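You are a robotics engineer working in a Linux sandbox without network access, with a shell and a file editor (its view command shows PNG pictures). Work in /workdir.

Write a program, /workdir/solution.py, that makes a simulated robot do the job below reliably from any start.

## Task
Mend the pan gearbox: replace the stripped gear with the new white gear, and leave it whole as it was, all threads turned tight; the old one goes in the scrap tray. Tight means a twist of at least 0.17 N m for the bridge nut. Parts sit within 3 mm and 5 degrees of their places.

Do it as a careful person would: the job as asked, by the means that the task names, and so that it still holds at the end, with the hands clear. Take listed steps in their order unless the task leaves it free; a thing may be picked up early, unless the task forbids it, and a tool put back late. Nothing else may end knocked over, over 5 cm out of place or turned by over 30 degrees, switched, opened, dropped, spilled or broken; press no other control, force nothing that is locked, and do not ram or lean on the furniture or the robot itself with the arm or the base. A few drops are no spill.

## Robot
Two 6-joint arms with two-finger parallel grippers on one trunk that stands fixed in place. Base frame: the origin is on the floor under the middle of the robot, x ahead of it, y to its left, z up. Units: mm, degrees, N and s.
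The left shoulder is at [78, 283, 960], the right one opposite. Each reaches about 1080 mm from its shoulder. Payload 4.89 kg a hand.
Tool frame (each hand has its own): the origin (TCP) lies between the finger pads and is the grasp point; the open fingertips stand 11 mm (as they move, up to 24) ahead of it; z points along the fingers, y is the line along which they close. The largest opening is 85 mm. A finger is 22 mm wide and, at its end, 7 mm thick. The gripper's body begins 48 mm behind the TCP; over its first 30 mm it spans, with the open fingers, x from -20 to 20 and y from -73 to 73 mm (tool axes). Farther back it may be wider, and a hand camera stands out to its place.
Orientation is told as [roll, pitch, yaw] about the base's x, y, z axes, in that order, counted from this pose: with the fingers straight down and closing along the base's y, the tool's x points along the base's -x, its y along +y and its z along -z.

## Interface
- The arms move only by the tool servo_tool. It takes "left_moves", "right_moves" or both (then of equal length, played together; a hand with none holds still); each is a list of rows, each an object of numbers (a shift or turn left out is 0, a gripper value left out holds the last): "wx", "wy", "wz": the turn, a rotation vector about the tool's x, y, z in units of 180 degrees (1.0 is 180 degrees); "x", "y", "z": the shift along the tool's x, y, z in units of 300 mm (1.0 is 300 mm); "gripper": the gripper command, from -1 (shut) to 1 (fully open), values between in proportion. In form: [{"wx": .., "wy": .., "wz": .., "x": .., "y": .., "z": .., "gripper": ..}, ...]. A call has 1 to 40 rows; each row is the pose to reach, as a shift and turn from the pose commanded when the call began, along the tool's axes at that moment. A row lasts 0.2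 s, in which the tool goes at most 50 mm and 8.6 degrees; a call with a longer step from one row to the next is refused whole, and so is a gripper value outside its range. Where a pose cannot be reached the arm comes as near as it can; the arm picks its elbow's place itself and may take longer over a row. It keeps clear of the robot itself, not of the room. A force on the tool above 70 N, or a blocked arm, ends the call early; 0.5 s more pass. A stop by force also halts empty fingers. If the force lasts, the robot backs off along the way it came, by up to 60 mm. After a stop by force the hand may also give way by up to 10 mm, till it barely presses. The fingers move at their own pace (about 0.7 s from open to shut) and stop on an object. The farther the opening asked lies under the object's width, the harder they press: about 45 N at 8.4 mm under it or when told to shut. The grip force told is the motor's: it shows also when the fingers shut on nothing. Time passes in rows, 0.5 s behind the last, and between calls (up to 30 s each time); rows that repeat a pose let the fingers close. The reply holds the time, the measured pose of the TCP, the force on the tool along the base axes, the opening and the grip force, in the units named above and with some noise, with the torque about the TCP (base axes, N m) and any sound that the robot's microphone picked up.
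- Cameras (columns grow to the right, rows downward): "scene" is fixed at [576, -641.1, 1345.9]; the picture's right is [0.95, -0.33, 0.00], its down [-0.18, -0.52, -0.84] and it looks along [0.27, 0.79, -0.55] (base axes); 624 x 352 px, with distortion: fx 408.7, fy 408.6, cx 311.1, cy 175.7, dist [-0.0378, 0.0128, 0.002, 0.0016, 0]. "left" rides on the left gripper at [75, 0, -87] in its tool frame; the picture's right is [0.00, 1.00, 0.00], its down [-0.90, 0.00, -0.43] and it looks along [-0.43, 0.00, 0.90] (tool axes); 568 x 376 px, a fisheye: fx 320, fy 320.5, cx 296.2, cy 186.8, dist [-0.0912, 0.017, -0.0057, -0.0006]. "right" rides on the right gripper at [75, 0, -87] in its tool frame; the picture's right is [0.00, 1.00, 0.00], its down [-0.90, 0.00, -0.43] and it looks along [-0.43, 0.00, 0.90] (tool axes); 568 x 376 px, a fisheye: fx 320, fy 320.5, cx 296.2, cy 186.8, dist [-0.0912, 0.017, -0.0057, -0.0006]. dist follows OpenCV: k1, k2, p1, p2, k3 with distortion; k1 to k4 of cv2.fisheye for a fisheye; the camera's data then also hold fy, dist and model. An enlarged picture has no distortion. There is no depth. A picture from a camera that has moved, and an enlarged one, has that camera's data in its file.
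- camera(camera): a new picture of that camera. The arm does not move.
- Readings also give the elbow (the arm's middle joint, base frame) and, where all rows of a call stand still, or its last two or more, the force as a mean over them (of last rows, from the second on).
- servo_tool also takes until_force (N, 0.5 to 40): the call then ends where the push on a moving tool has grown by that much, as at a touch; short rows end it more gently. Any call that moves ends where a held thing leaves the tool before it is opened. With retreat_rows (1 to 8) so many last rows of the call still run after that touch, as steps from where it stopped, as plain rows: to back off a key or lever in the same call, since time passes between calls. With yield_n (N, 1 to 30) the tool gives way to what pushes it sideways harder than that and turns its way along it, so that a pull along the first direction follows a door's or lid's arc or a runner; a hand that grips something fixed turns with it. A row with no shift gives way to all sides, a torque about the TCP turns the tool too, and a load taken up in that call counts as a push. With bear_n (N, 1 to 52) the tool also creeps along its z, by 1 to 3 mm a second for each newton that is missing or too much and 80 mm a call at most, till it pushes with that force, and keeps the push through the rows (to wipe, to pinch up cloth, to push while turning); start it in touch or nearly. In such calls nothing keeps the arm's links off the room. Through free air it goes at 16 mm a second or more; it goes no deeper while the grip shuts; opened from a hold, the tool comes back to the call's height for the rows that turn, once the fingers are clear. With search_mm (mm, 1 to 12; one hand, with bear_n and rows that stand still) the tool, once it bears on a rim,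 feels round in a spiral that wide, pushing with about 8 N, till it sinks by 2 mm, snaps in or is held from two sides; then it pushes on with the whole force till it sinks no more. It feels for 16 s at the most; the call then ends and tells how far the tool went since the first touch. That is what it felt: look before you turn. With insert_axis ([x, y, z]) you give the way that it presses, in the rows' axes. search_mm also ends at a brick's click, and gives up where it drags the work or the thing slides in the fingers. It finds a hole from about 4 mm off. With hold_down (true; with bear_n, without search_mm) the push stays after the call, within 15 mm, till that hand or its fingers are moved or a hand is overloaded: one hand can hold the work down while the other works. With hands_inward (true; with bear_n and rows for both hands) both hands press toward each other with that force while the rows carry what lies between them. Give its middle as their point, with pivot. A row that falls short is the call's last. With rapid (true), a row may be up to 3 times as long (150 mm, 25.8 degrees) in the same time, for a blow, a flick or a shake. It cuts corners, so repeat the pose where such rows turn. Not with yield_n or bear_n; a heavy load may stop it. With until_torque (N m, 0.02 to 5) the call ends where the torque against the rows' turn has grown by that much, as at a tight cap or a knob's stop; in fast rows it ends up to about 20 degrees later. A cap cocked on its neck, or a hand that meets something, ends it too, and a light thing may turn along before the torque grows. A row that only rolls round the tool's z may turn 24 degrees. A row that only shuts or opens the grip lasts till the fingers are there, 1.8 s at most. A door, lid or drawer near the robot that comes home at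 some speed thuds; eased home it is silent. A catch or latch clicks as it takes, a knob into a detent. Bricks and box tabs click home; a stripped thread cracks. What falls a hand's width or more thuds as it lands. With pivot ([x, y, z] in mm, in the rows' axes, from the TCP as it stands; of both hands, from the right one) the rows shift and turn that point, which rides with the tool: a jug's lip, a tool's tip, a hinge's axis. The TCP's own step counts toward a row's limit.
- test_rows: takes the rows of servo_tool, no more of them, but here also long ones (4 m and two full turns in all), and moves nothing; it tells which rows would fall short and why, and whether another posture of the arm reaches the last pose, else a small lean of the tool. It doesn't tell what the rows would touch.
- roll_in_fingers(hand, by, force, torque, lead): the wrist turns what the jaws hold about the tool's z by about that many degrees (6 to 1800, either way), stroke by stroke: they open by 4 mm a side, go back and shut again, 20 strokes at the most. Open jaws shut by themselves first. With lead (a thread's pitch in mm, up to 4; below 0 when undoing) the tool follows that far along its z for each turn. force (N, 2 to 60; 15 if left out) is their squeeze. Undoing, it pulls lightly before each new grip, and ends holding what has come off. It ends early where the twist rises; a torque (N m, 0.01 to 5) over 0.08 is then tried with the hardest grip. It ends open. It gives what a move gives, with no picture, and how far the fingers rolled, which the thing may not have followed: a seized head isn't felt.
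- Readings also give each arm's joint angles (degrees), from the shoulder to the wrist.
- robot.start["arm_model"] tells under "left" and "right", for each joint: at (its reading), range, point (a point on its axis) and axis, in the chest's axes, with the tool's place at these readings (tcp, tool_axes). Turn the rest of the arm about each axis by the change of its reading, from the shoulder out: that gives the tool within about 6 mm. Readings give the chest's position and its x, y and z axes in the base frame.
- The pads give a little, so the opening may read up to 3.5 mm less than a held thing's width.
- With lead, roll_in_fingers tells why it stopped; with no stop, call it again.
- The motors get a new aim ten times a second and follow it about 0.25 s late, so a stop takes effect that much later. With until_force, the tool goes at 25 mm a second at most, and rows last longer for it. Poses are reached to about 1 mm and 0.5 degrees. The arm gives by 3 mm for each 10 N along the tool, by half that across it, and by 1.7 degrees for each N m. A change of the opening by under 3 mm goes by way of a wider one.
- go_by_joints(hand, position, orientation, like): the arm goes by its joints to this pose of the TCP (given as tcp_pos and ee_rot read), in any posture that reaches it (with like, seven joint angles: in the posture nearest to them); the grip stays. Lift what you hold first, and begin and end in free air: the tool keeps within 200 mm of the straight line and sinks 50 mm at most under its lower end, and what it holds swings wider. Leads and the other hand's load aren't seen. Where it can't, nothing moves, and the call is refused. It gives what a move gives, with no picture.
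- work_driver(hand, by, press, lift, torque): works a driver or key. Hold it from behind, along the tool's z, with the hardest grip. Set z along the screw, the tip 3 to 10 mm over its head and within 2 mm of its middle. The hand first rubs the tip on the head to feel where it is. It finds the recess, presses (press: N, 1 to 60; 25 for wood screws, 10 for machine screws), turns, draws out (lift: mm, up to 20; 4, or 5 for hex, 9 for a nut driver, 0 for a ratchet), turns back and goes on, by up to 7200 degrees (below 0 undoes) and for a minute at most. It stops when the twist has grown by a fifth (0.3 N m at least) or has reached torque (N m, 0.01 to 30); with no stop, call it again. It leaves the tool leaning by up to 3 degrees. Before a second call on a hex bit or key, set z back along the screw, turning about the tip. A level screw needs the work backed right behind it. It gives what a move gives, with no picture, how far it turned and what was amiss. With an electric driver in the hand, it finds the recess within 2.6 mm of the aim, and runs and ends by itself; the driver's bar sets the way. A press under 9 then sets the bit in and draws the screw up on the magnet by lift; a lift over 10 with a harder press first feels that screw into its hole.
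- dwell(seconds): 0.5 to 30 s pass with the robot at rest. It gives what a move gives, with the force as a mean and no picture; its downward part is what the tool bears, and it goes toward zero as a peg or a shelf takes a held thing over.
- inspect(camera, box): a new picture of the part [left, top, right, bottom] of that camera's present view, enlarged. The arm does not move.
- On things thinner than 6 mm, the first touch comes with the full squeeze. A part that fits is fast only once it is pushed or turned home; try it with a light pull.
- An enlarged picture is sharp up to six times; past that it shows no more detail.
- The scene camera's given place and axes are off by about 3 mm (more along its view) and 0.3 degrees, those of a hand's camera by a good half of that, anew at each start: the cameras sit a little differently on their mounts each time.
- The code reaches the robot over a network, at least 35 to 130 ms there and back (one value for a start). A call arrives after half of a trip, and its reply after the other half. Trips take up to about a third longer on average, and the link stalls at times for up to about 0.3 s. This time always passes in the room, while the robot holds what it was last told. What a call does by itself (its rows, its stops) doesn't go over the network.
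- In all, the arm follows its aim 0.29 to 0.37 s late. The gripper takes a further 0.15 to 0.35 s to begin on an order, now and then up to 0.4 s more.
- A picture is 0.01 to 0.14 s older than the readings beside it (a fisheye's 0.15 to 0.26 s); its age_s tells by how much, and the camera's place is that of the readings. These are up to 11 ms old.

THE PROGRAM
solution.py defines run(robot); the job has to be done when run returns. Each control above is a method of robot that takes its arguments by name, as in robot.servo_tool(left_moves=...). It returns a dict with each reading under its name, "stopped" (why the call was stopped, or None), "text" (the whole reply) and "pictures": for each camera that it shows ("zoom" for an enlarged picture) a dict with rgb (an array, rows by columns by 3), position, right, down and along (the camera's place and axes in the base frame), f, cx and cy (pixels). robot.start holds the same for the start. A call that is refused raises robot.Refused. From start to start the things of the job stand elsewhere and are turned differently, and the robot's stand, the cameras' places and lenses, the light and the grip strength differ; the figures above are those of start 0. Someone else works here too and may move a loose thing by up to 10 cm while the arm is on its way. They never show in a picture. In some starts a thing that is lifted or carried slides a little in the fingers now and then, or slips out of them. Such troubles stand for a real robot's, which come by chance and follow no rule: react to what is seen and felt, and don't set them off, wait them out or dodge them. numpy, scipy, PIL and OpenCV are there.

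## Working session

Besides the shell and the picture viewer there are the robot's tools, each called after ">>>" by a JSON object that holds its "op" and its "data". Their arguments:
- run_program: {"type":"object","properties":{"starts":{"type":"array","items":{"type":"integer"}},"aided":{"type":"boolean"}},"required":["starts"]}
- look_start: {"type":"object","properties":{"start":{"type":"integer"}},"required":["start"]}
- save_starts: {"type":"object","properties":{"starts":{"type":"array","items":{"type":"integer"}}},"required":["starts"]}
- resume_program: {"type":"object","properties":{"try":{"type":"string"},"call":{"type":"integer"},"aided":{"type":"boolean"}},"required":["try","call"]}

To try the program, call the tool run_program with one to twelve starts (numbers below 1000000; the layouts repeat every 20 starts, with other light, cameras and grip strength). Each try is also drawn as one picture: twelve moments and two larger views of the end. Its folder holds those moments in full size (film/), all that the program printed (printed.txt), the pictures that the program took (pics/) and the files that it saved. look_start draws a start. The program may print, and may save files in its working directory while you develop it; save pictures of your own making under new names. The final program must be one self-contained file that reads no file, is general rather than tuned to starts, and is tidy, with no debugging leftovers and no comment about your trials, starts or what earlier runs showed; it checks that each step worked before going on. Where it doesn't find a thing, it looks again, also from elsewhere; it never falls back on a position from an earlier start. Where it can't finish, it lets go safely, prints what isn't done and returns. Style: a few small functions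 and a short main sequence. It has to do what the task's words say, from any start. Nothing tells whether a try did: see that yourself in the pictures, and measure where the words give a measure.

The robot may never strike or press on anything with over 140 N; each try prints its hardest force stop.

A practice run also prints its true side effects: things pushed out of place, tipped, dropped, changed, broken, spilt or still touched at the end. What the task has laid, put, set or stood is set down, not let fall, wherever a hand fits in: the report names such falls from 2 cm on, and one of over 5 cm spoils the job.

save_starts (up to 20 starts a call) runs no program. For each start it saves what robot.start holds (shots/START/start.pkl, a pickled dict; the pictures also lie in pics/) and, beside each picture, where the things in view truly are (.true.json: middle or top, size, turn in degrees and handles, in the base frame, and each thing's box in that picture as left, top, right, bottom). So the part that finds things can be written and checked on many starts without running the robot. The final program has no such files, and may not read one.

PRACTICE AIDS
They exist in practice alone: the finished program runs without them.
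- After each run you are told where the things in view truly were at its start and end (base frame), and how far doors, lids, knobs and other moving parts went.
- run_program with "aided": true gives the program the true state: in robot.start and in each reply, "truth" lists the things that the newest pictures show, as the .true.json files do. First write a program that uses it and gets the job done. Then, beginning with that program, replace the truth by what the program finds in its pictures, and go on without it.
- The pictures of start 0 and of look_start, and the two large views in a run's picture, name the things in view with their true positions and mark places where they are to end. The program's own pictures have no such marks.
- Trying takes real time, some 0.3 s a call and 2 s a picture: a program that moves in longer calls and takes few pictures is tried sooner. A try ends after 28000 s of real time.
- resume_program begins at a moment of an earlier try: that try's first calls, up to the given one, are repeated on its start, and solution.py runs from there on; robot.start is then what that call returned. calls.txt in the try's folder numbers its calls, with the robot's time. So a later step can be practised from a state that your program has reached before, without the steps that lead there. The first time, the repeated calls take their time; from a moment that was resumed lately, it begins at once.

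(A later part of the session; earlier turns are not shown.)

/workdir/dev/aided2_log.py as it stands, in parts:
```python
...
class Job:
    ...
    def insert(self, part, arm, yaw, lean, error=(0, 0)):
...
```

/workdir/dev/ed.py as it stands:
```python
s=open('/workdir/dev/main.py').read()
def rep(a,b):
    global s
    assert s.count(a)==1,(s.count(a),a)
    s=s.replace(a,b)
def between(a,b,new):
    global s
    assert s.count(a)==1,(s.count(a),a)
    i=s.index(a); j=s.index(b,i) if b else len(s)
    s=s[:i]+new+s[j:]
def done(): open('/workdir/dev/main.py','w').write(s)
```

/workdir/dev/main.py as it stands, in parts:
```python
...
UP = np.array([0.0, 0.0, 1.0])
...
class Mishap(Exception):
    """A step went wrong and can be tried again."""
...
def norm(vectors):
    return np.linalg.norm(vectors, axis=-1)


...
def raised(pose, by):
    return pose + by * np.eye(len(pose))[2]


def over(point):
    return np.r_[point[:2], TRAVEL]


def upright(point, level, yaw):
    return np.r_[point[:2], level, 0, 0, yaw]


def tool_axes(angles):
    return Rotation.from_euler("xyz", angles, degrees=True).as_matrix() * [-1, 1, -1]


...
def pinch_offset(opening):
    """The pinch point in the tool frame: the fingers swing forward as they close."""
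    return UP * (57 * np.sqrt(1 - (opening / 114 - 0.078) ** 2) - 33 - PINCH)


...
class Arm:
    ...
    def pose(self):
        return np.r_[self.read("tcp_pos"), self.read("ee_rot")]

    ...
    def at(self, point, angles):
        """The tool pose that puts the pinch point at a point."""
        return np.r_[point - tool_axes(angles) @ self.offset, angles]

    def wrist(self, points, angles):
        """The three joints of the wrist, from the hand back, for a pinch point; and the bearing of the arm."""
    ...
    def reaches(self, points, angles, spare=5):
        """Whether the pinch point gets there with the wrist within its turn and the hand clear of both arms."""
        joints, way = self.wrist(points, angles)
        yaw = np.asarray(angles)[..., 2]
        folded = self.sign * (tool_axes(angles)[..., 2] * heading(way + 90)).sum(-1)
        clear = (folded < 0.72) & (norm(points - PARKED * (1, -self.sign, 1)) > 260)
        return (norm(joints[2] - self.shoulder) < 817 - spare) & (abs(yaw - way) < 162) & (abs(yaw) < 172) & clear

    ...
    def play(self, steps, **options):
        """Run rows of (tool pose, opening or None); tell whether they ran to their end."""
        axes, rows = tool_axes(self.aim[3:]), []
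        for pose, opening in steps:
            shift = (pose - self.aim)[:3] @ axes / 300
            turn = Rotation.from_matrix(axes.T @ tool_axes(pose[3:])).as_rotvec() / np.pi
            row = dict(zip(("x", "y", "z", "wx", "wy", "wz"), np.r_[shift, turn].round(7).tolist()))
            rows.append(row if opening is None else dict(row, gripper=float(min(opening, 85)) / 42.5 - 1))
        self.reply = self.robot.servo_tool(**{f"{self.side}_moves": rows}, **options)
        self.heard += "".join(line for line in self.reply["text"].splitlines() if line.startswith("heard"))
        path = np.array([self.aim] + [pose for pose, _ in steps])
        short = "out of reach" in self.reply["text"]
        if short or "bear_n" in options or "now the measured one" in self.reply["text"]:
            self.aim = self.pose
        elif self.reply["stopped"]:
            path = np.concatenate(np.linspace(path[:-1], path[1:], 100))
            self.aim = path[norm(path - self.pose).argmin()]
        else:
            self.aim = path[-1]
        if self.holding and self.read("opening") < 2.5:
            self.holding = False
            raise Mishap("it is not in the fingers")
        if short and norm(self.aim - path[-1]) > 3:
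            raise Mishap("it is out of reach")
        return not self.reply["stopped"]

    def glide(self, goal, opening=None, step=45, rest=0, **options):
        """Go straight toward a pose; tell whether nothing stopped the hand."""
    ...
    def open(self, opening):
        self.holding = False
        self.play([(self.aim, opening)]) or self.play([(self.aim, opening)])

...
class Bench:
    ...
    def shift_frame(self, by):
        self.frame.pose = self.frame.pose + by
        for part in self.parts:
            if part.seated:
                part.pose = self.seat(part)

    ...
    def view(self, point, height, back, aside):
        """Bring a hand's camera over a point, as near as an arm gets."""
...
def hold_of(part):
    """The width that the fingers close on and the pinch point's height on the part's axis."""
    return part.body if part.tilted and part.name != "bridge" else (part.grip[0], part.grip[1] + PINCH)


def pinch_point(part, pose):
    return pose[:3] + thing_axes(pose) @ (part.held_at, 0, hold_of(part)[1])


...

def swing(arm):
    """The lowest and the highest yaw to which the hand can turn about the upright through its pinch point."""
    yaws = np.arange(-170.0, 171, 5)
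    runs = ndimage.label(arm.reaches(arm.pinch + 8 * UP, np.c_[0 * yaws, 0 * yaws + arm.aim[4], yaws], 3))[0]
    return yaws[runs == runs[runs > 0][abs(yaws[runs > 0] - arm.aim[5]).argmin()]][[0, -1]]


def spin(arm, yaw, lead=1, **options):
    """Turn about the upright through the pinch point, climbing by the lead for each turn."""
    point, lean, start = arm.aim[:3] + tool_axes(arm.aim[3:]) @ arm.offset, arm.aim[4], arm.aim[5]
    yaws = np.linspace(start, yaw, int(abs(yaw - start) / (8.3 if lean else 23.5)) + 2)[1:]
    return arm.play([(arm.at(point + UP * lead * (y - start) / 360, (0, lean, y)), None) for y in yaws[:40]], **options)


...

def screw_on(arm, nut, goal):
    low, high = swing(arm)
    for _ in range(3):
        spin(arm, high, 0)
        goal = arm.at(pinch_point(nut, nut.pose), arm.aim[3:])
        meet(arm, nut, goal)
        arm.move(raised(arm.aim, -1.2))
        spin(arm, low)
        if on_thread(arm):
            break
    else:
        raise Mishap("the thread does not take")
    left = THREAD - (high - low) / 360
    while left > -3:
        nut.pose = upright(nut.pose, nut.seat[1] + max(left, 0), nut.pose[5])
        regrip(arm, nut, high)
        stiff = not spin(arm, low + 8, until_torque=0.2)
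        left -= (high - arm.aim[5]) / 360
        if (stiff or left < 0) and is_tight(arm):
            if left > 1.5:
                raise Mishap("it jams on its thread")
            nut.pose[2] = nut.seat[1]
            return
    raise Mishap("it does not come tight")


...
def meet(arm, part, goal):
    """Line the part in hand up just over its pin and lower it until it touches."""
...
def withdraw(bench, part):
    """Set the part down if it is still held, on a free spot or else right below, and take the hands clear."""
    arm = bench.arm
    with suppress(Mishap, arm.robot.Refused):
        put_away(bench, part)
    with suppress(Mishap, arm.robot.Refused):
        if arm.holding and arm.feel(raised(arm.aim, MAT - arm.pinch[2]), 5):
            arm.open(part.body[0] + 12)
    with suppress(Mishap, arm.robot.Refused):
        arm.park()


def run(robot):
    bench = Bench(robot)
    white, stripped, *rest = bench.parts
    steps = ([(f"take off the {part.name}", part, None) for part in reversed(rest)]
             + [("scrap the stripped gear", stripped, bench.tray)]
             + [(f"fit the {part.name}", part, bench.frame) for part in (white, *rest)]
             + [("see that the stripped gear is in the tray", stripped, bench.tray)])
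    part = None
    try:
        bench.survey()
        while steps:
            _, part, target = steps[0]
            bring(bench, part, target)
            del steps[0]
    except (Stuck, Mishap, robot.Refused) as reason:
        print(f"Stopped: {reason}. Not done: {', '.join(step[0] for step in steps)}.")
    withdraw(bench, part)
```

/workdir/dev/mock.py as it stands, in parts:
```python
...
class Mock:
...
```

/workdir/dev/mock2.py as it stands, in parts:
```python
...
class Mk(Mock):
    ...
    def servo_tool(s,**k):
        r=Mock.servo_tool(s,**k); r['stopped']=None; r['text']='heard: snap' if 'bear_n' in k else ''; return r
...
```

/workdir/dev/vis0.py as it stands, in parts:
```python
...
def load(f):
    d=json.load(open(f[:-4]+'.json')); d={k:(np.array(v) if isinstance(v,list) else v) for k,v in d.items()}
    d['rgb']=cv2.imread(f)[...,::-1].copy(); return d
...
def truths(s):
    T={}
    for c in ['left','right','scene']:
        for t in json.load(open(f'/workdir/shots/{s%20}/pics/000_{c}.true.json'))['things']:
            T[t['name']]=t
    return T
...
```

>>> {"op": "run_program", "data": {"starts": [312,333,354,375,396,417,438,459,464,482,508,529]}}

```text
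start 312: the program ran to its end; ended at 1207 s after 622 calls; force stops 0; side effects: none; picture: runs/031_start312/film.png
truly, at the start (base frame, mm): gearbox frame middle [882.0, 69.0, 800.0], turned -86.0 degrees; white gear middle [934.0, -256.0, 758.0], turned 167.0 degrees; black gear middle [882.0, 71.0, 824.0], turned -86.0 degrees; output gear middle [884.0, 38.0, 838.0], turned -86.0 degrees; gearbox bridge middle [882.0, 69.0, 842.0], turned -86.0 degrees; bridge nut middle [876.0, 153.0, 851.0], turned -86.0 degrees; bridge nut middle [888.0, -16.0, 851.0], turned -86.0 degrees; turntable hub middle [884.0, 38.0, 853.0], turned -86.0 degrees; stripped gear middle [879.0, 105.0, 815.0], turned -86.0 degrees; scrap top [881.0, 254.0, 753.0], turned -91.0 degrees; gearbox project board middle [814.0, -1.0, 748.0], turned -91.0 degrees
truly, at the end (base frame, mm): gearbox frame middle [883.0, 68.0, 800.0], turned -86.0 degrees; white gear middle [880.0, 105.0, 815.0], turned 93.0 degrees; black gear middle [883.0, 71.0, 824.0], turned -91.0 degrees; output gear middle [885.0, 37.0, 838.0], turned -86.0 degrees; gearbox bridge middle [882.0, 69.0, 842.0], turned -87.0 degrees; bridge nut middle [877.0, 153.0, 851.0], turned -27.0 degrees; bridge nut middle [888.0, -17.0, 851.0], turned -35.0 degrees; turntable hub middle [885.0, 37.0, 853.0], turned -86.0 degrees; stripped gear middle [882.0, 255.0, 762.0], turned -30.0 degrees; scrap top [881.0, 254.0, 753.0], turned -91.0 degrees
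Trouble with the white gear: it is not where it was.

start 333: the program ran to its end; ended at 917 s after 496 calls; force stops 0; side effects: none; picture: runs/031_start333/film.png
truly, at the start (base frame, mm): gearbox frame middle [831.0, -29.0, 800.0], turned -119.0 degrees; white gear middle [993.0, -168.0, 754.0], turned 92.0 degrees; black gear middle [832.0, -26.0, 824.0], turned -119.0 degrees; output gear middle [816.0, -56.0, 838.0], turned -119.0 degrees; gearbox bridge middle [831.0, -29.0, 842.0], turned -119.0 degrees; bridge nut middle [872.0, 46.0, 851.0], turned -119.0 degrees; bridge nut middle [790.0, -103.0, 851.0], turned -119.0 degrees; turntable hub middle [816.0, -56.0, 853.0], turned -119.0 degrees; stripped gear middle [848.0, 3.0, 815.0], turned -119.0 degrees; scrap top [906.0, 262.0, 753.0], turned -93.0 degrees; scrap tray middle [906.0, 262.0, 759.0], turned -93.0 degrees
truly, at the end (base frame, mm): gearbox frame middle [830.0, -28.0, 800.0], turned -118.0 degrees; white gear middle [848.0, 4.0, 815.0], turned 121.0 degrees; black gear middle [831.0, -25.0, 824.0], turned -118.0 degrees; output gear middle [816.0, -56.0, 838.0], turned -118.0 degrees; gearbox bridge middle [830.0, -27.0, 842.0], turned -118.0 degrees; bridge nut middle [871.0, 47.0, 851.0], turned -86.0 degrees; bridge nut middle [790.0, -103.0, 851.0], turned -114.0 degrees; turntable hub middle [815.0, -56.0, 853.0], turned -119.0 degrees; stripped gear middle [904.0, 263.0, 762.0], turned -149.0 degrees; scrap top [906.0, 262.0, 753.0], turned -93.0 degrees

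start 354: the program ran to its end; ended at 829 s after 438 calls; force stops 0; side effects: none; picture: runs/031_start354/film.png
truly, at the start (base frame, mm): gearbox frame middle [764.0, 155.0, 800.0], turned -118.0 degrees; white gear middle [897.0, -54.0, 758.0], turned -24.0 degrees; black gear middle [765.0, 157.0, 824.0], turned -118.0 degrees; output gear middle [749.0, 128.0, 838.0], turned -118.0 degrees; gearbox bridge middle [764.0, 155.0, 842.0], turned -118.0 degrees; bridge nut middle [804.0, 230.0, 851.0], turned -118.0 degrees; bridge nut middle [723.0, 80.0, 851.0], turned -118.0 degrees; turntable hub middle [749.0, 128.0, 853.0], turned -118.0 degrees; stripped gear middle [781.0, 187.0, 815.0], turned -118.0 degrees; scrap top [846.0, 354.0, 753.0], turned -92.0 degrees; scrap tray middle [846.0, 354.0, 759.0], turned -92.0 degrees; gearbox project board middle [771.0, 102.0, 748.0], turned -92.0 degrees
truly, at the end (base frame, mm): gearbox frame middle [763.0, 155.0, 800.0], turned -119.0 degrees; white gear middle [780.0, 188.0, 815.0], turned 62.0 degrees; black gear middle [764.0, 158.0, 824.0], turned -118.0 degrees; output gear middle [748.0, 128.0, 838.0], turned -118.0 degrees; gearbox bridge middle [763.0, 156.0, 842.0], turned -119.0 degrees; bridge nut middle [804.0, 230.0, 851.0], turned -78.0 degrees; bridge nut middle [722.0, 81.0, 851.0], turned -111.0 degrees; turntable hub middle [748.0, 128.0, 853.0], turned -119.0 degrees; stripped gear middle [844.0, 355.0, 762.0], turned -150.0 degrees; scrap top [846.0, 354.0, 753.0], turned -92.0 degrees
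Trouble with the bridge nut: it is not where it was.

start 375: the program ran to its end; ended at 1183 s after 618 calls; force stops 0; side effects: none; picture: runs/031_start375/film.png
truly, at the start (base frame, mm): gearbox frame middle [860.0, -62.0, 800.0], turned -120.0 degrees; white gear middle [919.0, -279.0, 758.0], turned 14.0 degrees; black gear middle [861.0, -60.0, 824.0], turned -120.0 degrees; output gear middle [844.0, -89.0, 838.0], turned -120.0 degrees; gearbox bridge middle [860.0, -62.0, 842.0], turned -120.0 degrees; bridge nut middle [903.0, 11.0, 851.0], turned -120.0 degrees; bridge nut middle [817.0, -135.0, 851.0], turned -120.0 degrees; turntable hub middle [844.0, -89.0, 853.0], turned -120.0 degrees; stripped gear middle [878.0, -31.0, 815.0], turned -120.0 degrees; scrap top [836.0, 149.0, 753.0], turned 57.0 degrees; scrap tray middle [836.0, 149.0, 759.0], turned 57.0 degrees
truly, at the end (base frame, mm): gearbox frame middle [860.0, -61.0, 800.0], turned -120.0 degrees; white gear middle [878.0, -29.0, 815.0], turned 62.0 degrees; spacer collar middle [878.0, -30.0, 831.0], turned -115.0 degrees; black gear middle [861.0, -59.0, 824.0], turned -121.0 degrees; output gear middle [844.0, -88.0, 838.0], turned -121.0 degrees; gearbox bridge middle [860.0, -61.0, 842.0], turned -121.0 degrees; bridge nut middle [903.0, 12.0, 851.0], turned -116.0 degrees; bridge nut middle [817.0, -135.0, 851.0], turned -64.0 degrees; turntable hub middle [844.0, -88.0, 853.0], turned -121.0 degrees; stripped gear middle [836.0, 149.0, 762.0], turned -149.0 degrees; scrap top [836.0, 149.0, 753.0], turned 57.0 degrees

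start 396: the program ran to its end; ended at 878 s after 461 calls; force stops 0; side effects: none; picture: runs/031_start396/film.png
truly, at the start (base frame, mm): gearbox frame middle [804.0, 78.0, 800.0], turned -91.0 degrees; white gear middle [843.0, -142.0, 758.0], turned -26.0 degrees; black gear middle [804.0, 81.0, 824.0], turned -91.0 degrees; output gear middle [804.0, 47.0, 838.0], turned -91.0 degrees; gearbox bridge middle [804.0, 78.0, 842.0], turned -91.0 degrees; bridge nut middle [806.0, 163.0, 851.0], turned -91.0 degrees; bridge nut middle [803.0, -7.0, 851.0], turned -91.0 degrees; turntable hub middle [804.0, 47.0, 853.0], turned -91.0 degrees; stripped gear middle [805.0, 114.0, 815.0], turned -91.0 degrees; scrap top [867.0, 278.0, 753.0], turned -89.0 degrees; scrap tray middle [867.0, 278.0, 759.0], turned -89.0 degrees; gearbox project board middle [805.0, 22.0, 748.0], turned -89.0 degrees
truly, at the end (base frame, mm): gearbox frame middle [804.0, 78.0, 800.0], turned -91.0 degrees; white gear middle [805.0, 114.0, 815.0], turned 89.0 degrees; spacer collar middle [805.0, 115.0, 831.0], turned -92.0 degrees; black gear middle [804.0, 80.0, 824.0], turned -91.0 degrees; output gear middle [804.0, 47.0, 838.0], turned 29.0 degrees; gearbox bridge middle [804.0, 77.0, 842.0], turned -91.0 degrees; bridge nut middle [806.0, 163.0, 851.0], turned -42.0 degrees; bridge nut middle [803.0, -7.0, 851.0], turned -103.0 degrees; turntable hub middle [804.0, 47.0, 853.0], turned -91.0 degrees; stripped gear middle [867.0, 279.0, 762.0], turned -149.0 degrees; scrap top [867.0, 278.0, 753.0], turned -89.0 degrees
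Trouble with the output gear: it is not in the fingers.

start 417: the program ran to its end; ended at 984 s after 503 calls; force stops 0; side effects: none; picture: runs/031_start417/film.png
truly, at the start (base frame, mm): gearbox frame middle [793.0, 4.0, 800.0], turned -93.0 degrees; white gear middle [922.0, -198.0, 758.0], turned -127.0 degrees; black gear middle [794.0, 7.0, 824.0], turned -93.0 degrees; output gear middle [792.0, -27.0, 838.0], turned -93.0 degrees; gearbox bridge middle [793.0, 4.0, 842.0], turned -93.0 degrees; bridge nut middle [798.0, 89.0, 851.0], turned -93.0 degrees; bridge nut middle [789.0, -81.0, 851.0], turned -93.0 degrees; turntable hub middle [792.0, -27.0, 853.0], turned -93.0 degrees; stripped gear middle [795.0, 40.0, 815.0], turned -93.0 degrees; scrap top [860.0, 202.0, 753.0], turned -91.0 degrees; gearbox project board middle [789.0, -51.0, 748.0], turned -91.0 degrees
truly, at the end (base frame, mm): gearbox frame middle [793.0, 5.0, 800.0], turned -93.0 degrees; white gear middle [795.0, 41.0, 815.0], turned -93.0 degrees; spacer collar middle [795.0, 41.0, 831.0], turned -93.0 degrees; black gear middle [793.0, 7.0, 824.0], turned -93.0 degrees; output gear middle [792.0, -26.0, 838.0], turned -93.0 degrees; gearbox bridge middle [793.0, 4.0, 842.0], turned -93.0 degrees; bridge nut middle [798.0, 89.0, 851.0], turned -38.0 degrees; bridge nut middle [789.0, -80.0, 851.0], turned -71.0 degrees; turntable hub middle [792.0, -26.0, 853.0], turned -93.0 degrees; stripped gear middle [859.0, 203.0, 762.0], turned -147.0 degrees; scrap top [860.0, 202.0, 753.0], turned -91.0 degrees
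Trouble with the bridge nut: it is not in the fingers.

start 438: the program ran to its end; ended at 783 s after 448 calls; force stops 0; side effects: none; picture: runs/031_start438/film.png
truly, at the start (base frame, mm): gearbox frame middle [818.0, -138.0, 800.0], turned -45.0 degrees; white gear middle [881.0, -344.0, 758.0], turned -124.0 degrees; black gear middle [816.0, -136.0, 824.0], turned -45.0 degrees; output gear middle [840.0, -160.0, 838.0], turned -45.0 degrees; gearbox bridge middle [818.0, -138.0, 842.0], turned -45.0 degrees; bridge nut middle [759.0, -77.0, 851.0], turned -45.0 degrees; bridge nut middle [878.0, -198.0, 851.0], turned -45.0 degrees; turntable hub middle [840.0, -160.0, 853.0], turned -45.0 degrees; stripped gear middle [793.0, -112.0, 815.0], turned -45.0 degrees; scrap top [865.0, 62.0, 753.0], turned 71.0 degrees; scrap tray middle [865.0, 62.0, 759.0], turned 71.0 degrees
truly, at the end (base frame, mm): gearbox frame middle [818.0, -137.0, 800.0], turned -45.0 degrees; white gear middle [793.0, -111.0, 815.0], turned -165.0 degrees; spacer collar middle [793.0, -111.0, 831.0], turned -35.0 degrees; black gear middle [816.0, -135.0, 824.0], turned -45.0 degrees; output gear middle [840.0, -159.0, 838.0], turned -45.0 degrees; gearbox bridge middle [818.0, -136.0, 842.0], turned -45.0 degrees; bridge nut middle [758.0, -77.0, 851.0], turned -25.0 degrees; bridge nut middle [878.0, -197.0, 851.0], turned 0.0 degrees; turntable hub middle [840.0, -159.0, 853.0], turned -45.0 degrees; stripped gear middle [863.0, 62.0, 762.0], turned -32.0 degrees; scrap top [865.0, 62.0, 753.0], turned 71.0 degrees

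start 459: the program ran to its end; ended at 1118 s after 570 calls; force stops 0; side effects: none; picture: runs/031_start459/film.png
truly, at the start (base frame, mm): gearbox frame middle [868.0, 177.0, 800.0], turned -69.0 degrees; white gear middle [920.0, -113.0, 758.0], turned -128.0 degrees; black gear middle [867.0, 180.0, 824.0], turned -69.0 degrees; output gear middle [879.0, 148.0, 838.0], turned -69.0 degrees; gearbox bridge middle [868.0, 177.0, 842.0], turned -69.0 degrees; bridge nut middle [838.0, 257.0, 851.0], turned -69.0 degrees; bridge nut middle [898.0, 98.0, 851.0], turned -69.0 degrees; turntable hub middle [879.0, 148.0, 853.0], turned -69.0 degrees; stripped gear middle [855.0, 212.0, 815.0], turned -69.0 degrees; scrap top [930.0, 370.0, 753.0], turned -95.0 degrees; scrap tray middle [930.0, 370.0, 759.0], turned -95.0 degrees
truly, at the end (base frame, mm): gearbox frame middle [868.0, 177.0, 800.0], turned -70.0 degrees; white gear middle [855.0, 211.0, 815.0], turned 111.0 degrees; black gear middle [867.0, 180.0, 824.0], turned -71.0 degrees; output gear middle [879.0, 148.0, 838.0], turned -70.0 degrees; gearbox bridge middle [868.0, 177.0, 842.0], turned -70.0 degrees; bridge nut middle [838.0, 257.0, 851.0], turned -19.0 degrees; bridge nut middle [898.0, 97.0, 851.0], turned -149.0 degrees; turntable hub middle [879.0, 148.0, 853.0], turned -72.0 degrees; stripped gear middle [929.0, 372.0, 762.0], turned -31.0 degrees; scrap top [930.0, 370.0, 753.0], turned -95.0 degrees
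Trouble with the bridge nut: it is not where it was.

start 464: the program ran to its end; ended at 1242 s after 602 calls; force stops 0; side effects: none; picture: runs/031_start464/film.png
truly, at the start (base frame, mm): gearbox frame middle [893.0, -181.0, 800.0], turned -108.0 degrees; white gear middle [873.0, -6.0, 758.0], turned -177.0 degrees; black gear middle [894.0, -178.0, 824.0], turned -108.0 degrees; output gear middle [883.0, -210.0, 838.0], turned -108.0 degrees; gearbox bridge middle [893.0, -181.0, 842.0], turned -108.0 degrees; bridge nut middle [920.0, -100.0, 851.0], turned -108.0 degrees; bridge nut middle [866.0, -262.0, 851.0], turned -108.0 degrees; turntable hub middle [883.0, -210.0, 853.0], turned -108.0 degrees; stripped gear middle [904.0, -146.0, 815.0], turned -108.0 degrees; scrap top [1018.0, 138.0, 753.0], turned -93.0 degrees
truly, at the end (base frame, mm): gearbox frame middle [893.0, -180.0, 800.0], turned -108.0 degrees; white gear middle [904.0, -146.0, 815.0], turned -108.0 degrees; black gear middle [894.0, -178.0, 824.0], turned -109.0 degrees; output gear middle [884.0, -210.0, 838.0], turned 72.0 degrees; gearbox bridge middle [893.0, -180.0, 842.0], turned -108.0 degrees; bridge nut middle [920.0, -99.0, 851.0], turned -161.0 degrees; bridge nut middle [867.0, -261.0, 851.0], turned -62.0 degrees; turntable hub middle [884.0, -210.0, 853.0], turned -109.0 degrees; stripped gear middle [1018.0, 138.0, 762.0], turned -135.0 degrees; scrap top [1019.0, 138.0, 753.0], turned -93.0 degrees
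Trouble with the bridge nut: it is not in the fingers.
Trouble with the output gear: it is not in the fingers.

start 482: the program ran to its end; ended at 1155 s after 580 calls; force stops 0; side effects: none; picture: runs/031_start482/film.png
truly, at the start (base frame, mm): gearbox frame middle [849.0, -95.0, 800.0], turned -129.0 degrees; white gear middle [928.0, -284.0, 758.0], turned -6.0 degrees; spacer collar middle [872.0, -67.0, 831.0], turned -129.0 degrees; black gear middle [851.0, -93.0, 824.0], turned -129.0 degrees; output gear middle [830.0, -119.0, 838.0], turned -129.0 degrees; gearbox bridge middle [849.0, -95.0, 842.0], turned -129.0 degrees; bridge nut middle [903.0, -29.0, 851.0], turned -129.0 degrees; bridge nut middle [796.0, -161.0, 851.0], turned -129.0 degrees; turntable hub middle [830.0, -119.0, 853.0], turned -129.0 degrees; stripped gear middle [872.0, -67.0, 815.0], turned -129.0 degrees; scrap top [806.0, 129.0, 753.0], turned 148.0 degrees; scrap tray middle [806.0, 129.0, 759.0], turned 148.0 degrees
truly, at the end (base frame, mm): gearbox frame middle [849.0, -95.0, 800.0], turned -129.0 degrees; white gear middle [872.0, -66.0, 815.0], turned -10.0 degrees; black gear middle [851.0, -92.0, 824.0], turned -128.0 degrees; output gear middle [830.0, -118.0, 838.0], turned -129.0 degrees; gearbox bridge middle [850.0, -94.0, 842.0], turned -129.0 degrees; bridge nut middle [903.0, -28.0, 851.0], turned -72.0 degrees; bridge nut middle [796.0, -161.0, 851.0], turned -74.0 degrees; turntable hub middle [830.0, -118.0, 853.0], turned -129.0 degrees; stripped gear middle [805.0, 130.0, 762.0], turned -148.0 degrees; scrap top [806.0, 129.0, 753.0], turned 148.0 degrees
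Trouble with the bridge: it is not in the fingers.

start 508: the program crashed; ended at 648 s after 369 calls; force stops 0; side effects: gb nut0 is still touched; picture: runs/031_start508/film.png
truly, at the start (base frame, mm): gearbox frame middle [848.0, -97.0, 800.0], turned -99.0 degrees; white gear middle [961.0, -289.0, 758.0], turned 34.0 degrees; black gear middle [849.0, -95.0, 824.0], turned -99.0 degrees; output gear middle [844.0, -128.0, 838.0], turned -99.0 degrees; gearbox bridge middle [848.0, -97.0, 842.0], turned -99.0 degrees; bridge nut middle [861.0, -13.0, 851.0], turned -99.0 degrees; bridge nut middle [836.0, -181.0, 851.0], turned -99.0 degrees; turntable hub middle [844.0, -128.0, 853.0], turned -99.0 degrees; stripped gear middle [854.0, -61.0, 815.0], turned -99.0 degrees; scrap top [859.0, 127.0, 753.0], turned -40.0 degrees; scrap tray middle [859.0, 127.0, 759.0], turned -40.0 degrees; gearbox project board middle [841.0, -40.0, 748.0], turned -95.0 degrees
truly, at the end (base frame, mm): gearbox frame middle [849.0, -97.0, 800.0], turned -99.0 degrees; white gear middle [854.0, -61.0, 815.0], turned 82.0 degrees; black gear middle [849.0, -94.0, 824.0], turned -97.0 degrees; output gear middle [844.0, -128.0, 838.0], turned -98.0 degrees; gearbox bridge middle [849.0, -98.0, 842.0], turned -98.0 degrees; bridge nut middle [861.0, -11.0, 894.0], turned 114.0 degrees; bridge nut middle [783.0, -297.0, 756.0], turned 143.0 degrees; turntable hub middle [722.0, -133.0, 757.0], turned -105.0 degrees; stripped gear middle [858.0, 128.0, 762.0], turned -120.0 degrees; scrap top [859.0, 127.0, 753.0], turned -40.0 degrees; gearbox project board middle [841.0, -40.0, 748.0], turned -95.0 degrees; scrap tray middle [859.0, 127.0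, 759.0], turned -40.0 degrees; leaflet middle [1189.0, 72.0, 873.0], turned -86.0 degrees
Traceback (most recent call last):
  File "solution.py", line 1064, in run
    bring(bench, part, target)
    ~~~~~^^^^^^^^^^^^^^^^^^^^^
  File "solution.py", line 1027, in bring
    carry(bench, part, target)
    ~~~~~^^^^^^^^^^^^^^^^^^^^^
  File "solution.py", line 981, in carry
    screw_on(arm, part, arm.at(point, put))
    ~~~~~~~~^^^^^^^^^^^^^^^^^^^^^^^^^^^^^^^
  File "solution.py", line 839, in screw_on
    low, high = swing(arm)
                ~~~~~^^^^^
  File "solution.py", line 791, in swing
    return yaws[runs == runs[runs > 0][abs(yaws[runs > 0] - arm.aim[5]).argmin()]][[0, -1]]
                                       ~~~~~~~~~~~~~~~~~~~~~~~~~~~~~~~~~~~~~~~^^
ValueError: attempt to get argmin of an empty sequence

start 529: the program ran to its end; ended at 899 s after 487 calls; force stops 0; side effects: none; picture: runs/031_start529/film.png
truly, at the start (base frame, mm): gearbox frame middle [861.0, 21.0, 800.0], turned -87.0 degrees; white gear middle [922.0, -137.0, 758.0], turned 76.0 degrees; black gear middle [861.0, 24.0, 824.0], turned -87.0 degrees; output gear middle [862.0, -10.0, 838.0], turned -87.0 degrees; gearbox bridge middle [861.0, 21.0, 842.0], turned -87.0 degrees; bridge nut middle [857.0, 106.0, 851.0], turned -87.0 degrees; bridge nut middle [865.0, -64.0, 851.0], turned -87.0 degrees; turntable hub middle [862.0, -10.0, 853.0], turned -87.0 degrees; stripped gear middle [859.0, 57.0, 815.0], turned -87.0 degrees; scrap top [879.0, 301.0, 753.0], turned -92.0 degrees; scrap tray middle [879.0, 301.0, 759.0], turned -92.0 degrees; gearbox project board middle [805.0, 48.0, 748.0], turned -92.0 degrees
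truly, at the end (base frame, mm): gearbox frame middle [861.0, 21.0, 800.0], turned -87.0 degrees; white gear middle [859.0, 58.0, 815.0], turned 153.0 degrees; black gear middle [861.0, 24.0, 824.0], turned -89.0 degrees; output gear middle [863.0, -10.0, 838.0], turned -87.0 degrees; gearbox bridge middle [861.0, 21.0, 842.0], turned -87.0 degrees; bridge nut middle [857.0, 106.0, 851.0], turned -81.0 degrees; bridge nut middle [865.0, -64.0, 851.0], turned -66.0 degrees; turntable hub middle [863.0, -10.0, 853.0], turned -87.0 degrees; stripped gear middle [878.0, 301.0, 762.0], turned -30.0 degrees; scrap top [879.0, 301.0, 753.0], turned -92.0 degrees
```

```bash
cd /workdir; cat > /tmp/t.py <<'EOF'
import sys,pickle; sys.path.insert(0,'/workdir/dev')
from main import *
class R: start=pickle.load(open('shots/8/start.pkl','rb'))
for side in ('left','right'):
    a=Arm(R,side)
    for p in ([861,-12,892.],[861,-11,894.],[861,-11,902.],[861,-11,860.]):
        j,_=a.wrist(np.array(p),(0,0,0)); print(side,p,817-norm(j[2]-a.shoulder))
EOF
python /tmp/t.py; grep -h "nut" runs/026_start62/log.txt | tail -2 | cut -c1-200; python - <<'EOF'
import pickle
D=pickle.load(open('/workdir/runs/026_start62/dev.pkl','rb'))
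S={tuple(t['centre']) for p in D['pics'][-150:] for t in p['truth'] if 'nut' in t['name']}
print(S)
print({(t['name'],tuple(t.get('centre',())),tuple(t.get('size',()))) for p in D['pics'] for t in p['truth'] if not any(k in t['name'] for k in ('nut','gear ','hub',' gear','collar','bridge','frame'))})
EOF
```

```text
left [861, -12, 892.0] -5.629997989506251
left [861, -11, 894.0] -5.630544111047811
left [861, -11, 902.0] -7.544123806869834
left [861, -11, 860.0] 1.6761305441630157
right [861, -12, 892.0] 5.326513542206044
right [861, -11, 894.0] 4.4072612767209876
right [861, -11, 902.0] 2.470099366635168
right [861, -11, 860.0] 11.805018007564058
  lie 363 candidates<sweep bridge nut score 0.16 [1072.  -434.5  766.3 -126.5   28.6  -45.7] err [ 337.2 -210.3    5.8] yaw -3.7 truetilt 0 2.2s
!! MISHAP recover Stuck('the bridge nut is nowhere to be seen')
{(796.0, -161.0, 851.0), (736.0, -219.0, 756.0), (903.0, -29.0, 851.0), (908.0, 587.0, 752.0)}
{('blue wiping cloth', (1025.0, -538.0, 754.0), ()), ('leaflet', (1136.0, 66.0, 873.0), (420.0, 193.0, 265.0)), ('scrap tray', (806.0, 129.0, 759.0), (110.0, 85.0, 20.0)), ('scrap', (), (104.0, 79.0)), ('gearbox project board', (827.0, -43.0, 748.0), (700.0, 300.0, 17.0)), ('gearbox project board', (826.0, -43.0, 748.0), (700.0, 300.0, 17.0))}
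```

View /workdir/runs/026_start62/film.png

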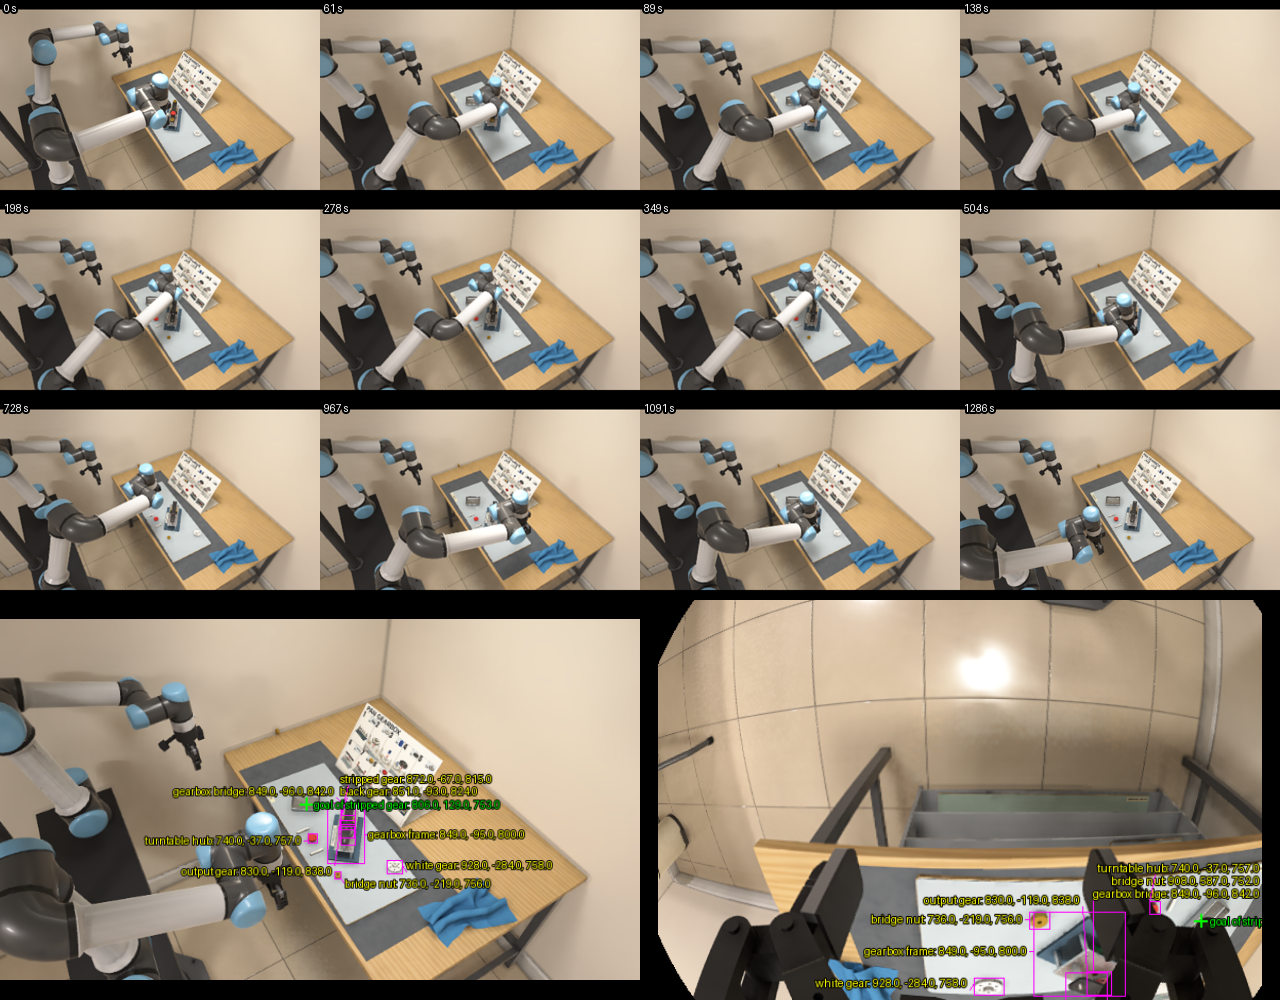

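```bash
cd /workdir; cat > /tmp/e3.py <<'EOF'
import sys; sys.path.insert(0,'/workdir/dev')
from ed import *
between('def swing(arm):','def spin(','''def swing(arm, point):
    """The lowest and the highest yaw to which the hand can turn about the upright through a point."""
    yaws = np.arange(-170.0, 171, 5)
    runs = ndimage.label(arm.reaches(point, np.c_[0 * yaws, 0 * yaws + arm.aim[4], yaws], 3))[0]
    nearest = runs[np.argmin(abs(yaws - arm.aim[5]) + 360 * (runs == 0))]
    if not nearest or (runs == nearest).sum() < 5:
        raise Mishap("the hand cannot turn there")
    return yaws[runs == nearest][[0, -1]]


''')
rep('''    low, high = swing(arm)
    start = nut.pose[2]''','''    low, high = swing(arm, arm.pinch + 8 * UP)
    start = nut.pose[2]''')
rep('''def screw_on(arm, nut, goal):
    low, high = swing(arm)
    for _ in range(3):
        spin(arm, high, 0)
        goal = arm.at(pinch_point(nut, nut.pose), arm.aim[3:])
        meet(arm, nut, goal)
''','''def screw_on(arm, nut):
    low, high = swing(arm, over(nut.pose))
    for _ in range(3):
        spin(arm, high, 0)
        meet(arm, nut, arm.at(pinch_point(nut, nut.pose), arm.aim[3:]))
''')
rep('screw_on(arm, part, arm.at(point, put))','screw_on(arm, part)')
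rep('''        self.reply = self.robot.servo_tool(**{f"{self.side}_moves": rows}, **options)
''','''        try:
            self.reply = self.robot.servo_tool(**{f"{self.side}_moves": rows}, **options)
        except self.robot.Refused as refusal:
            raise Mishap("a move was refused") from refusal
''')
import ed
ed.s=ed.s.replace('suppress(Mishap, arm.robot.Refused)','suppress(Mishap)')
rep('except (Stuck, Mishap, robot.Refused) as reason:','except Exception as reason:')
done()
EOF
python /tmp/e3.py && awk 'length>120' dev/main.py; cat dev/mock.py; cat dev/mock2.py; nproc
```

```text
import sys,pickle,json,glob,numpy as np,runpy
sys.path.insert(0,'/workdir/dev')
from vis0 import load
from scipy.spatial.transform import Rotation as Rot
D=np.diag([-1.,1,-1])
class Mock:
    class Refused(Exception): pass
    def __init__(s,n):
        s.n=n; s.start=pickle.load(open(f'shots/{n}/start.pkl','rb'))
        s.T=[t for c in('left','right','scene') for t in json.load(open(f'shots/{n}/pics/000_{c}.true.json'))['things']]
        s.start['truth']=s.T; s.r=dict(s.start); s.calls=0
    def camera(s,camera):
        return dict(truth=s.T,pictures={camera:load(sorted(glob.glob(f'runs/006_start{s.n}/pics/*_{camera}.png'))[1])})
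    def inspect(s,camera,box):
        assert 0<=box[0]<box[2]<=568 and 0<=box[1]<box[3]<=376,box
        return dict(truth=s.T)
    def servo_tool(s,**k):
        s.r=dict(s.r); s.calls+=1
        for side in('left','right'):
            rows=k.get(side+'_moves')
            if rows:
                assert len(rows)<=40,len(rows)
                R=Rot.from_euler('xyz',s.r[side+'_ee_rot'],degrees=True).as_matrix()@D
                d0,w0=np.zeros(3),Rot.identity()
                for r in rows:
                    d=np.array([r[c] for c in 'xyz'])*300; w=Rot.from_rotvec([r['w'+c]*np.pi for c in 'xyz'])
                    v=(w0.inv()*w).as_rotvec(degrees=True)
                    assert np.linalg.norm(d-d0)<=50 and np.linalg.norm(v)<=(24 if np.hypot(*v[:2])<.01 else 8.6),(d-d0,v)
                    assert abs(r.get('gripper',0))<=1
                    d0,w0=d,w
                s.r[side+'_tcp_pos']=list(s.r[side+'_tcp_pos']+R@d); s.r[side+'_ee_rot']=list(Rot.from_matrix(R@w.as_matrix()@D).as_euler('xyz',degrees=True))
                s.r['time']+=0.8+0.2*len(rows)
        return s.r
if __name__=='__main__':
    import io,contextlib
    for n in [0,2,4,6,11,12,13,14]:
        m=Mock(n); o=io.StringIO()
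        try:
            with contextlib.redirect_stdout(o): runpy.run_path(sys.argv[1])['run'](m)
        except Exception: 
            import traceback; traceback.print_exc(-2)
        print(n,m.calls,round(m.r['time']),' '.join(l.split()[2][:3]+':'+l.split(']')[1].split()[0][0]+l.split(']')[1].split()[2] for l in o.getvalue().split('\n') if l.startswith('==')))
import sys,glob,time,pickle,inspect as I; sys.path.insert(0,'/workdir/dev')
import numpy as np, cv2
from vis0 import load,save,truths,plan as planview
from mock import Mock
import main as M
np.set_printoptions(suppress=True,precision=0,linewidth=200)
TR={0:(865,303),12:(882,252),4:(1018,138)}
class Mk(Mock):
    def camera(s,camera):
        f=sorted(glob.glob(f'runs/006_start{s.n}/pics/*_{camera}.png')) or sorted(glob.glob(f'runs/010_start{s.n}/pics/*_{camera}.png'))
        return dict(pictures={camera:load(f[1]) if f else s.start['pictures'][camera]})
    def inspect(s,camera,box):
        assert 0<=box[0]<box[2]<=568 and 0<=box[1]<box[3]<=376,box
        return dict(pictures=dict(zoom={}))
    def servo_tool(s,**k):
        r=Mock.servo_tool(s,**k); r['stopped']=None; r['text']='heard: snap' if 'bear_n' in k else ''; return r
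ims=[]
def go(n):
    m=Mk(n); T=truths(n); T.setdefault('scrap tray',dict(centre=TR.get(n,(870,300)),yaw=88))
    def search(b,thing,near=None,first=()):
        if thing.pose is not None: return
        t=T[thing.name]; thing.pose=M.upright(np.array(t['centre'],float),845 if 'hub' in thing.name else 749,t['yaw'])
        if 'white' in thing.name and n==13: thing.pose[2:5]=746,0,12
        for a in(-55,55): b.view(thing.pose,930+thing.size,-30,a)
    M.Bench.search=search
    M.Bench.frame_under=lambda b,h,p: M.upright(np.array(T['gearbox frame']['centre']),749,T['gearbox frame']['yaw'])
    M.Bench.confirm=lambda b,p,l: [b.arm.look(p.pose[:3],30)]
    M.Bench.stayed=lambda b,t: True
    M.Arm.calibrate=lambda a,p: None
    M.Arm.look=lambda a,p=None,h=0: look(a,p,h) if p is not None else m.camera(a.side)['pictures'][a.side]
    def feel(a,goal,step=2.5,force=4):
        c=[f.function for f in I.stack(0)[1:3]]
        hit=c[0]=='set_down' or c==['on_thread','screw_on']
        a.glide(M.raised(goal,14*(c[0]=='set_down')),step=step); return hit
    M.Arm.feel=feel; M.is_tight=lambda a: True
    out=[]; spots=[]
    def route(b,part,target):
        t=time.process_time(); r=route0(b,part,target); tt.append(time.process_time()-t)
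        out.append(f'{part.name.split()[-1][:3] if "gear" not in part.name else part.name[:3]}:{r[1].side[0]}'+(f'{r[2][1]:.0f}/{r[3][1]:.0f}' if r[2][1] or r[3][1] else ''))
        g=[min(t.gap(M.pinch_point(part,q)+M.hand_hull(M.hold_of(part)[0]+12)@M.tool_axes(a).T).min() for t in b.others(part)) for q,a in((part.pose,r[2]),(r[0],r[3]))]
        if min(g)<3: out[-1]+=f'({min(g):.0f})'
        m.r[r[1].side+"_opening"]=M.hold_of(part)[0]
        if r[0][2]<760: spots.append((part,r[0]))
        return r
    tt=[]; M.route=route
    M.run(m)
    print(n,m.calls,round(m.r['time']),round(max(tt),1),' '.join(out),flush=True)
    im=np.ascontiguousarray(np.hstack([cv2.remap(p['rgb'],M.project(p,M.TABLE),None,1)[:,sl] for p,sl in((m.camera('right')['pictures']['right'],slice(0,280)),(m.camera('left')['pictures']['left'],slice(280,None)))]))
    for p,q in spots:
        e=[tuple(((q[:3]+k*p.solids[0][1]*M.heading(q[5])-M.TABLE[0,0])[1::-1]/2).astype(int).tolist()) for k in(-1,1)]
        cv2.line(im,*e,{'tur':(255,0,0),'str':(200,150,0),'spa':(0,0,255),'whi':(0,255,0)}.get(p.name[:3],(255,0,255)),int(p.body[0]/2))
    save(f'/tmp/plan{n:02d}.png',im[::-1,::-1])
look=M.Arm.look; route0=M.route
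for n in list(map(int,sys.argv[2:]))[int(sys.argv[1])::2]: go(n)
2
```

```bash
cd /workdir; cat > dev/fuzz.py <<'EOF'
import sys,time,io,contextlib,traceback; sys.path.insert(0,'/workdir/dev')
import numpy as np
from scipy import ndimage
from vis0 import truths
from mock import Mock
import main as M
np.set_printoptions(suppress=True,precision=0,linewidth=200)
TR={0:(865,303),12:(882,252),4:(1018,138)}
class Mk(Mock):
    def servo_tool(s,**k):
        r=Mock.servo_tool(s,**k); r['stopped']=None; r['text']='heard: snap' if 'bear_n' in k else ''
        b=s.b; side='left' if 'left_moves' in k else 'right'; a=[a for a in b.arms if a.side==side][0]
        p=np.r_[r[side+'_tcp_pos'],r[side+'_ee_rot']]; pin=p[:3]+M.tool_axes(p[3:])@M.pinch_offset(25)
        s.worst=min(s.worst,817-M.norm(a.wrist(pin,p[3:])[0][2]-a.shoulder))
        return r
route0=M.route; bring0=M.bring
def go(seed):
    g=np.random.default_rng(seed); n=seed%20
    m=Mk(n); m.worst=99; T=truths(n); T.setdefault('scrap tray',dict(centre=TR.get(n,(870,T['gearbox frame']['centre'][1]+210)),yaw=88))
    sh=np.r_[g.uniform(-20,20,2),0]
    def survey(b):
        m.b=b
        f=np.array(T['gearbox frame']['centre'],float)+sh; w=np.array(T['white gear']['centre'],float)+sh+np.r_[g.uniform(-30,30),g.uniform(-30,0),0]; t=np.r_[T['scrap tray']['centre'][:2],0]+sh+np.r_[g.uniform(-30,30),g.uniform(0,30),0]
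        b.middle=np.array([min(f[0]-20,850),(w[1]+t[1])/2,749]); b.room=2*ndimage.distance_transform_edt((abs(M.TABLE-b.middle)[...,:2]<(146,346)).all(-1))+4
        b.frame.pose=M.upright(f,749,T['gearbox frame']['yaw']+g.uniform(-15,15)); b.tray.pose=M.upright(t,749,T['scrap tray']['yaw'])
        for p in b.parts[1:]: p.seated=True
        b.shift_frame(0); b.parts[0].pose=M.upright(w,749,g.uniform(-180,180))
        for th in (b.parts[-1],b.tray,b.parts[0]):
            for a in(-70,70): b.view(th.pose,930+th.size,20,a)
    M.Bench.survey=survey
    M.Bench.search=lambda *a,**k:None
    def confirm(b,p,l): p.pose=p.pose+np.r_[g.normal(0,.5,2),0,0,0,g.normal(0,.3)]; return True
    M.Bench.confirm=confirm; M.Bench.stayed=lambda b,t: True
    def feel(a,goal,step=2.5,force=4):
        c=[sys._getframe(i).f_code.co_name for i in(1,2)]
        a.glide(M.raised(goal,14*(c[0]=='set_down')),step=step); return c[0]=='set_down' or c==['on_thread','screw_on']
    M.Arm.feel=feel; M.is_tight=lambda a: True
    k=[0]
    def route(b,part,target):
        r=route0(b,part,target); k[0]+=1
        if r: m.r[r[1].side+"_opening"]=M.hold_of(part)[0]
        return r
    def bring(*a):
        try: bring0(*a)
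        except M.Stuck: raise
        except Exception: traceback.print_exc(-3,file=sys.stdout); raise
    M.route=route; M.bring=bring
    o=io.StringIO()
    with contextlib.redirect_stdout(o): M.run(m)
    print(seed,m.b.frame.pose[[0,1,5]],m.calls,k[0],round(m.worst,1),o.getvalue()[:600],flush=True)
for s in range(int(sys.argv[2]),int(sys.argv[3]))[int(sys.argv[1])::2]: go(s)
EOF
timeout 570 dev/two fuzz.py 0 80 > /tmp/fuzz.txt 2>&1; sort -n /tmp/fuzz.txt | cut -c1-200 | paste - - - | head -70
```

```text
0 [829.  20. -59.] 353 16 8.3 	1 [859. 175. -79.] 349 16 5.8 	2 [ 840. -104. -138.] 420 16 -2.2 
3 [ 808.   33. -109.] 357 16 9.9 	4 [ 909. -180.  -99.] 434 17 0.3 	5 [ 888.  176. -100.] 366 17 10.3 
6 [800.  41. -51.] 356 16 10.8 	7 [832. -48. -74.] 354 16 5.6 	8 [ 840.  -77. -101.] 355 16 6.0 
9 [875.  12. -76.] 407 16 -0.7 	10 [847.  63. -93.] 356 16 14.0 	11 [819. -74. -87.] 357 16 8.3 
12 [872.  88. -81.] 436 17 -3.0 	13 [ 845.  -14. -116.] 370 17 6.2 	14 [ 776.  149. -110.] 353 16 15.1 
15 [ 869.  -49. -114.] 520 16 -0.9 	16 [807.  76. -79.] 351 16 9.2 	17 [807. -10. -95.] 355 16 25.4 
18 [ 815. -128.  -40.] 353 16 7.6 	19 [865. 194. -60.] 366 17 5.1 	20 [814.  27. -74.] 353 16 17.7 
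21 [870. 162. -91.] 366 17 10.3 	22 [ 845. -107. -118.] 400 16 -1.4 	23 [ 833.   49. -117.] 357 16 10.0 
24 [ 887. -184.  -97.] 353 16 8.0 	25 [863. 145. -82.] 351 16 6.5 	26 [798.  36. -52.] 356 16 14.1 
27 [836. -71. -74.] 354 16 10.4 	28 [862. -83. -87.] 396 16 2.6 	29 [843.  22. -90.] 353 16 11.2 
30 [ 819.   72. -104.] 357 16 11.8 	31 [850. -92. -87.] 350 16 12.9 	32 [869.  73. -72.] 443 16 -0.2 
33 [ 829.  -26. -111.] 366 17 9.4 	34 [ 743.  169. -107.] 349 16 27.2 	35 [ 853.  -63. -121.] 441 16 0.5 
36 [792.  73. -90.] 353 16 6.0 	37 [800.  10. -79.] 353 16 11.2 	38 [ 818. -148.  -35.] 349 16 10.9 
39 [868. 178. -79.] 366 17 7.8 	40 [832.  37. -63.] 356 16 7.4 	41 [876. 167. -89.] 366 17 7.8 
42 [ 860.  -98. -121.] 434 16 2.4 	43 [ 831.   26. -101.] 357 16 8.6 	44 [ 878. -191. -118.] 416 17 -2.3 
45 [878. 165. -88.] 366 17 8.3 	46 [816.  30. -52.] 356 16 9.8 	47 [838. -54. -68.] 354 16 18.9 
48 [844. -91. -96.] 352 16 9.8 	49 [857.  25. -79.] 353 16 7.6 	50 [ 840.   88. -112.] 356 16 14.6 
51 [851. -81. -65.] 350 16 11.8 	52 [888.  71. -89.] 450 17 0.3 	53 [ 811.  -20. -110.] 357 16 6.4 
54 [ 753.  156. -113.] 349 16 15.4 	55 [ 875.  -47. -114.] 443 16 1.8 	56 [813.  59. -88.] 353 16 26.9 
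57 [800.   3. -95.] 357 16 10.7 	58 [ 810. -124.  -51.] 352 16 10.2 	59 [872. 190. -84.] 366 17 8.6 
60 [818.  11. -48.] 356 16 9.8 	61 [855. 168. -74.] 366 17 8.9 	62 [ 853.  -86. -129.] 440 16 -2.0 
63 [ 828.   63. -112.] 355 16 8.6 	64 [ 910. -180.  -93.] 422 17 1.6 	65 [ 859.  166. -104.] 349 16 9.9 
66 [816.  55. -68.] 353 16 15.9 	67 [824. -78. -65.] 352 16 8.1 	68 [ 846.  -83. -110.] 408 16 1.1 
69 [864.  21. -86.] 353 16 6.5 	70 [ 824.   84. -108.] 357 16 7.7 	71 [824. -72. -73.] 352 16 17.8 
72 [896.  49. -84.] 444 17 -0.7 	73 [ 831.  -37. -108.] 357 16 5.2 	74 [ 779.  156. -133.] 353 16 13.2 
75 [ 849.  -77. -107.] 416 16 0.9 	76 [817.  98. -89.] 356 16 11.2 	77 [803.   5. -84.] 353 16 11.6 
78 [ 816. -121.  -48.] 352 16 8.1 	79 [885. 160. -70.] 430 17 1.1 	
```

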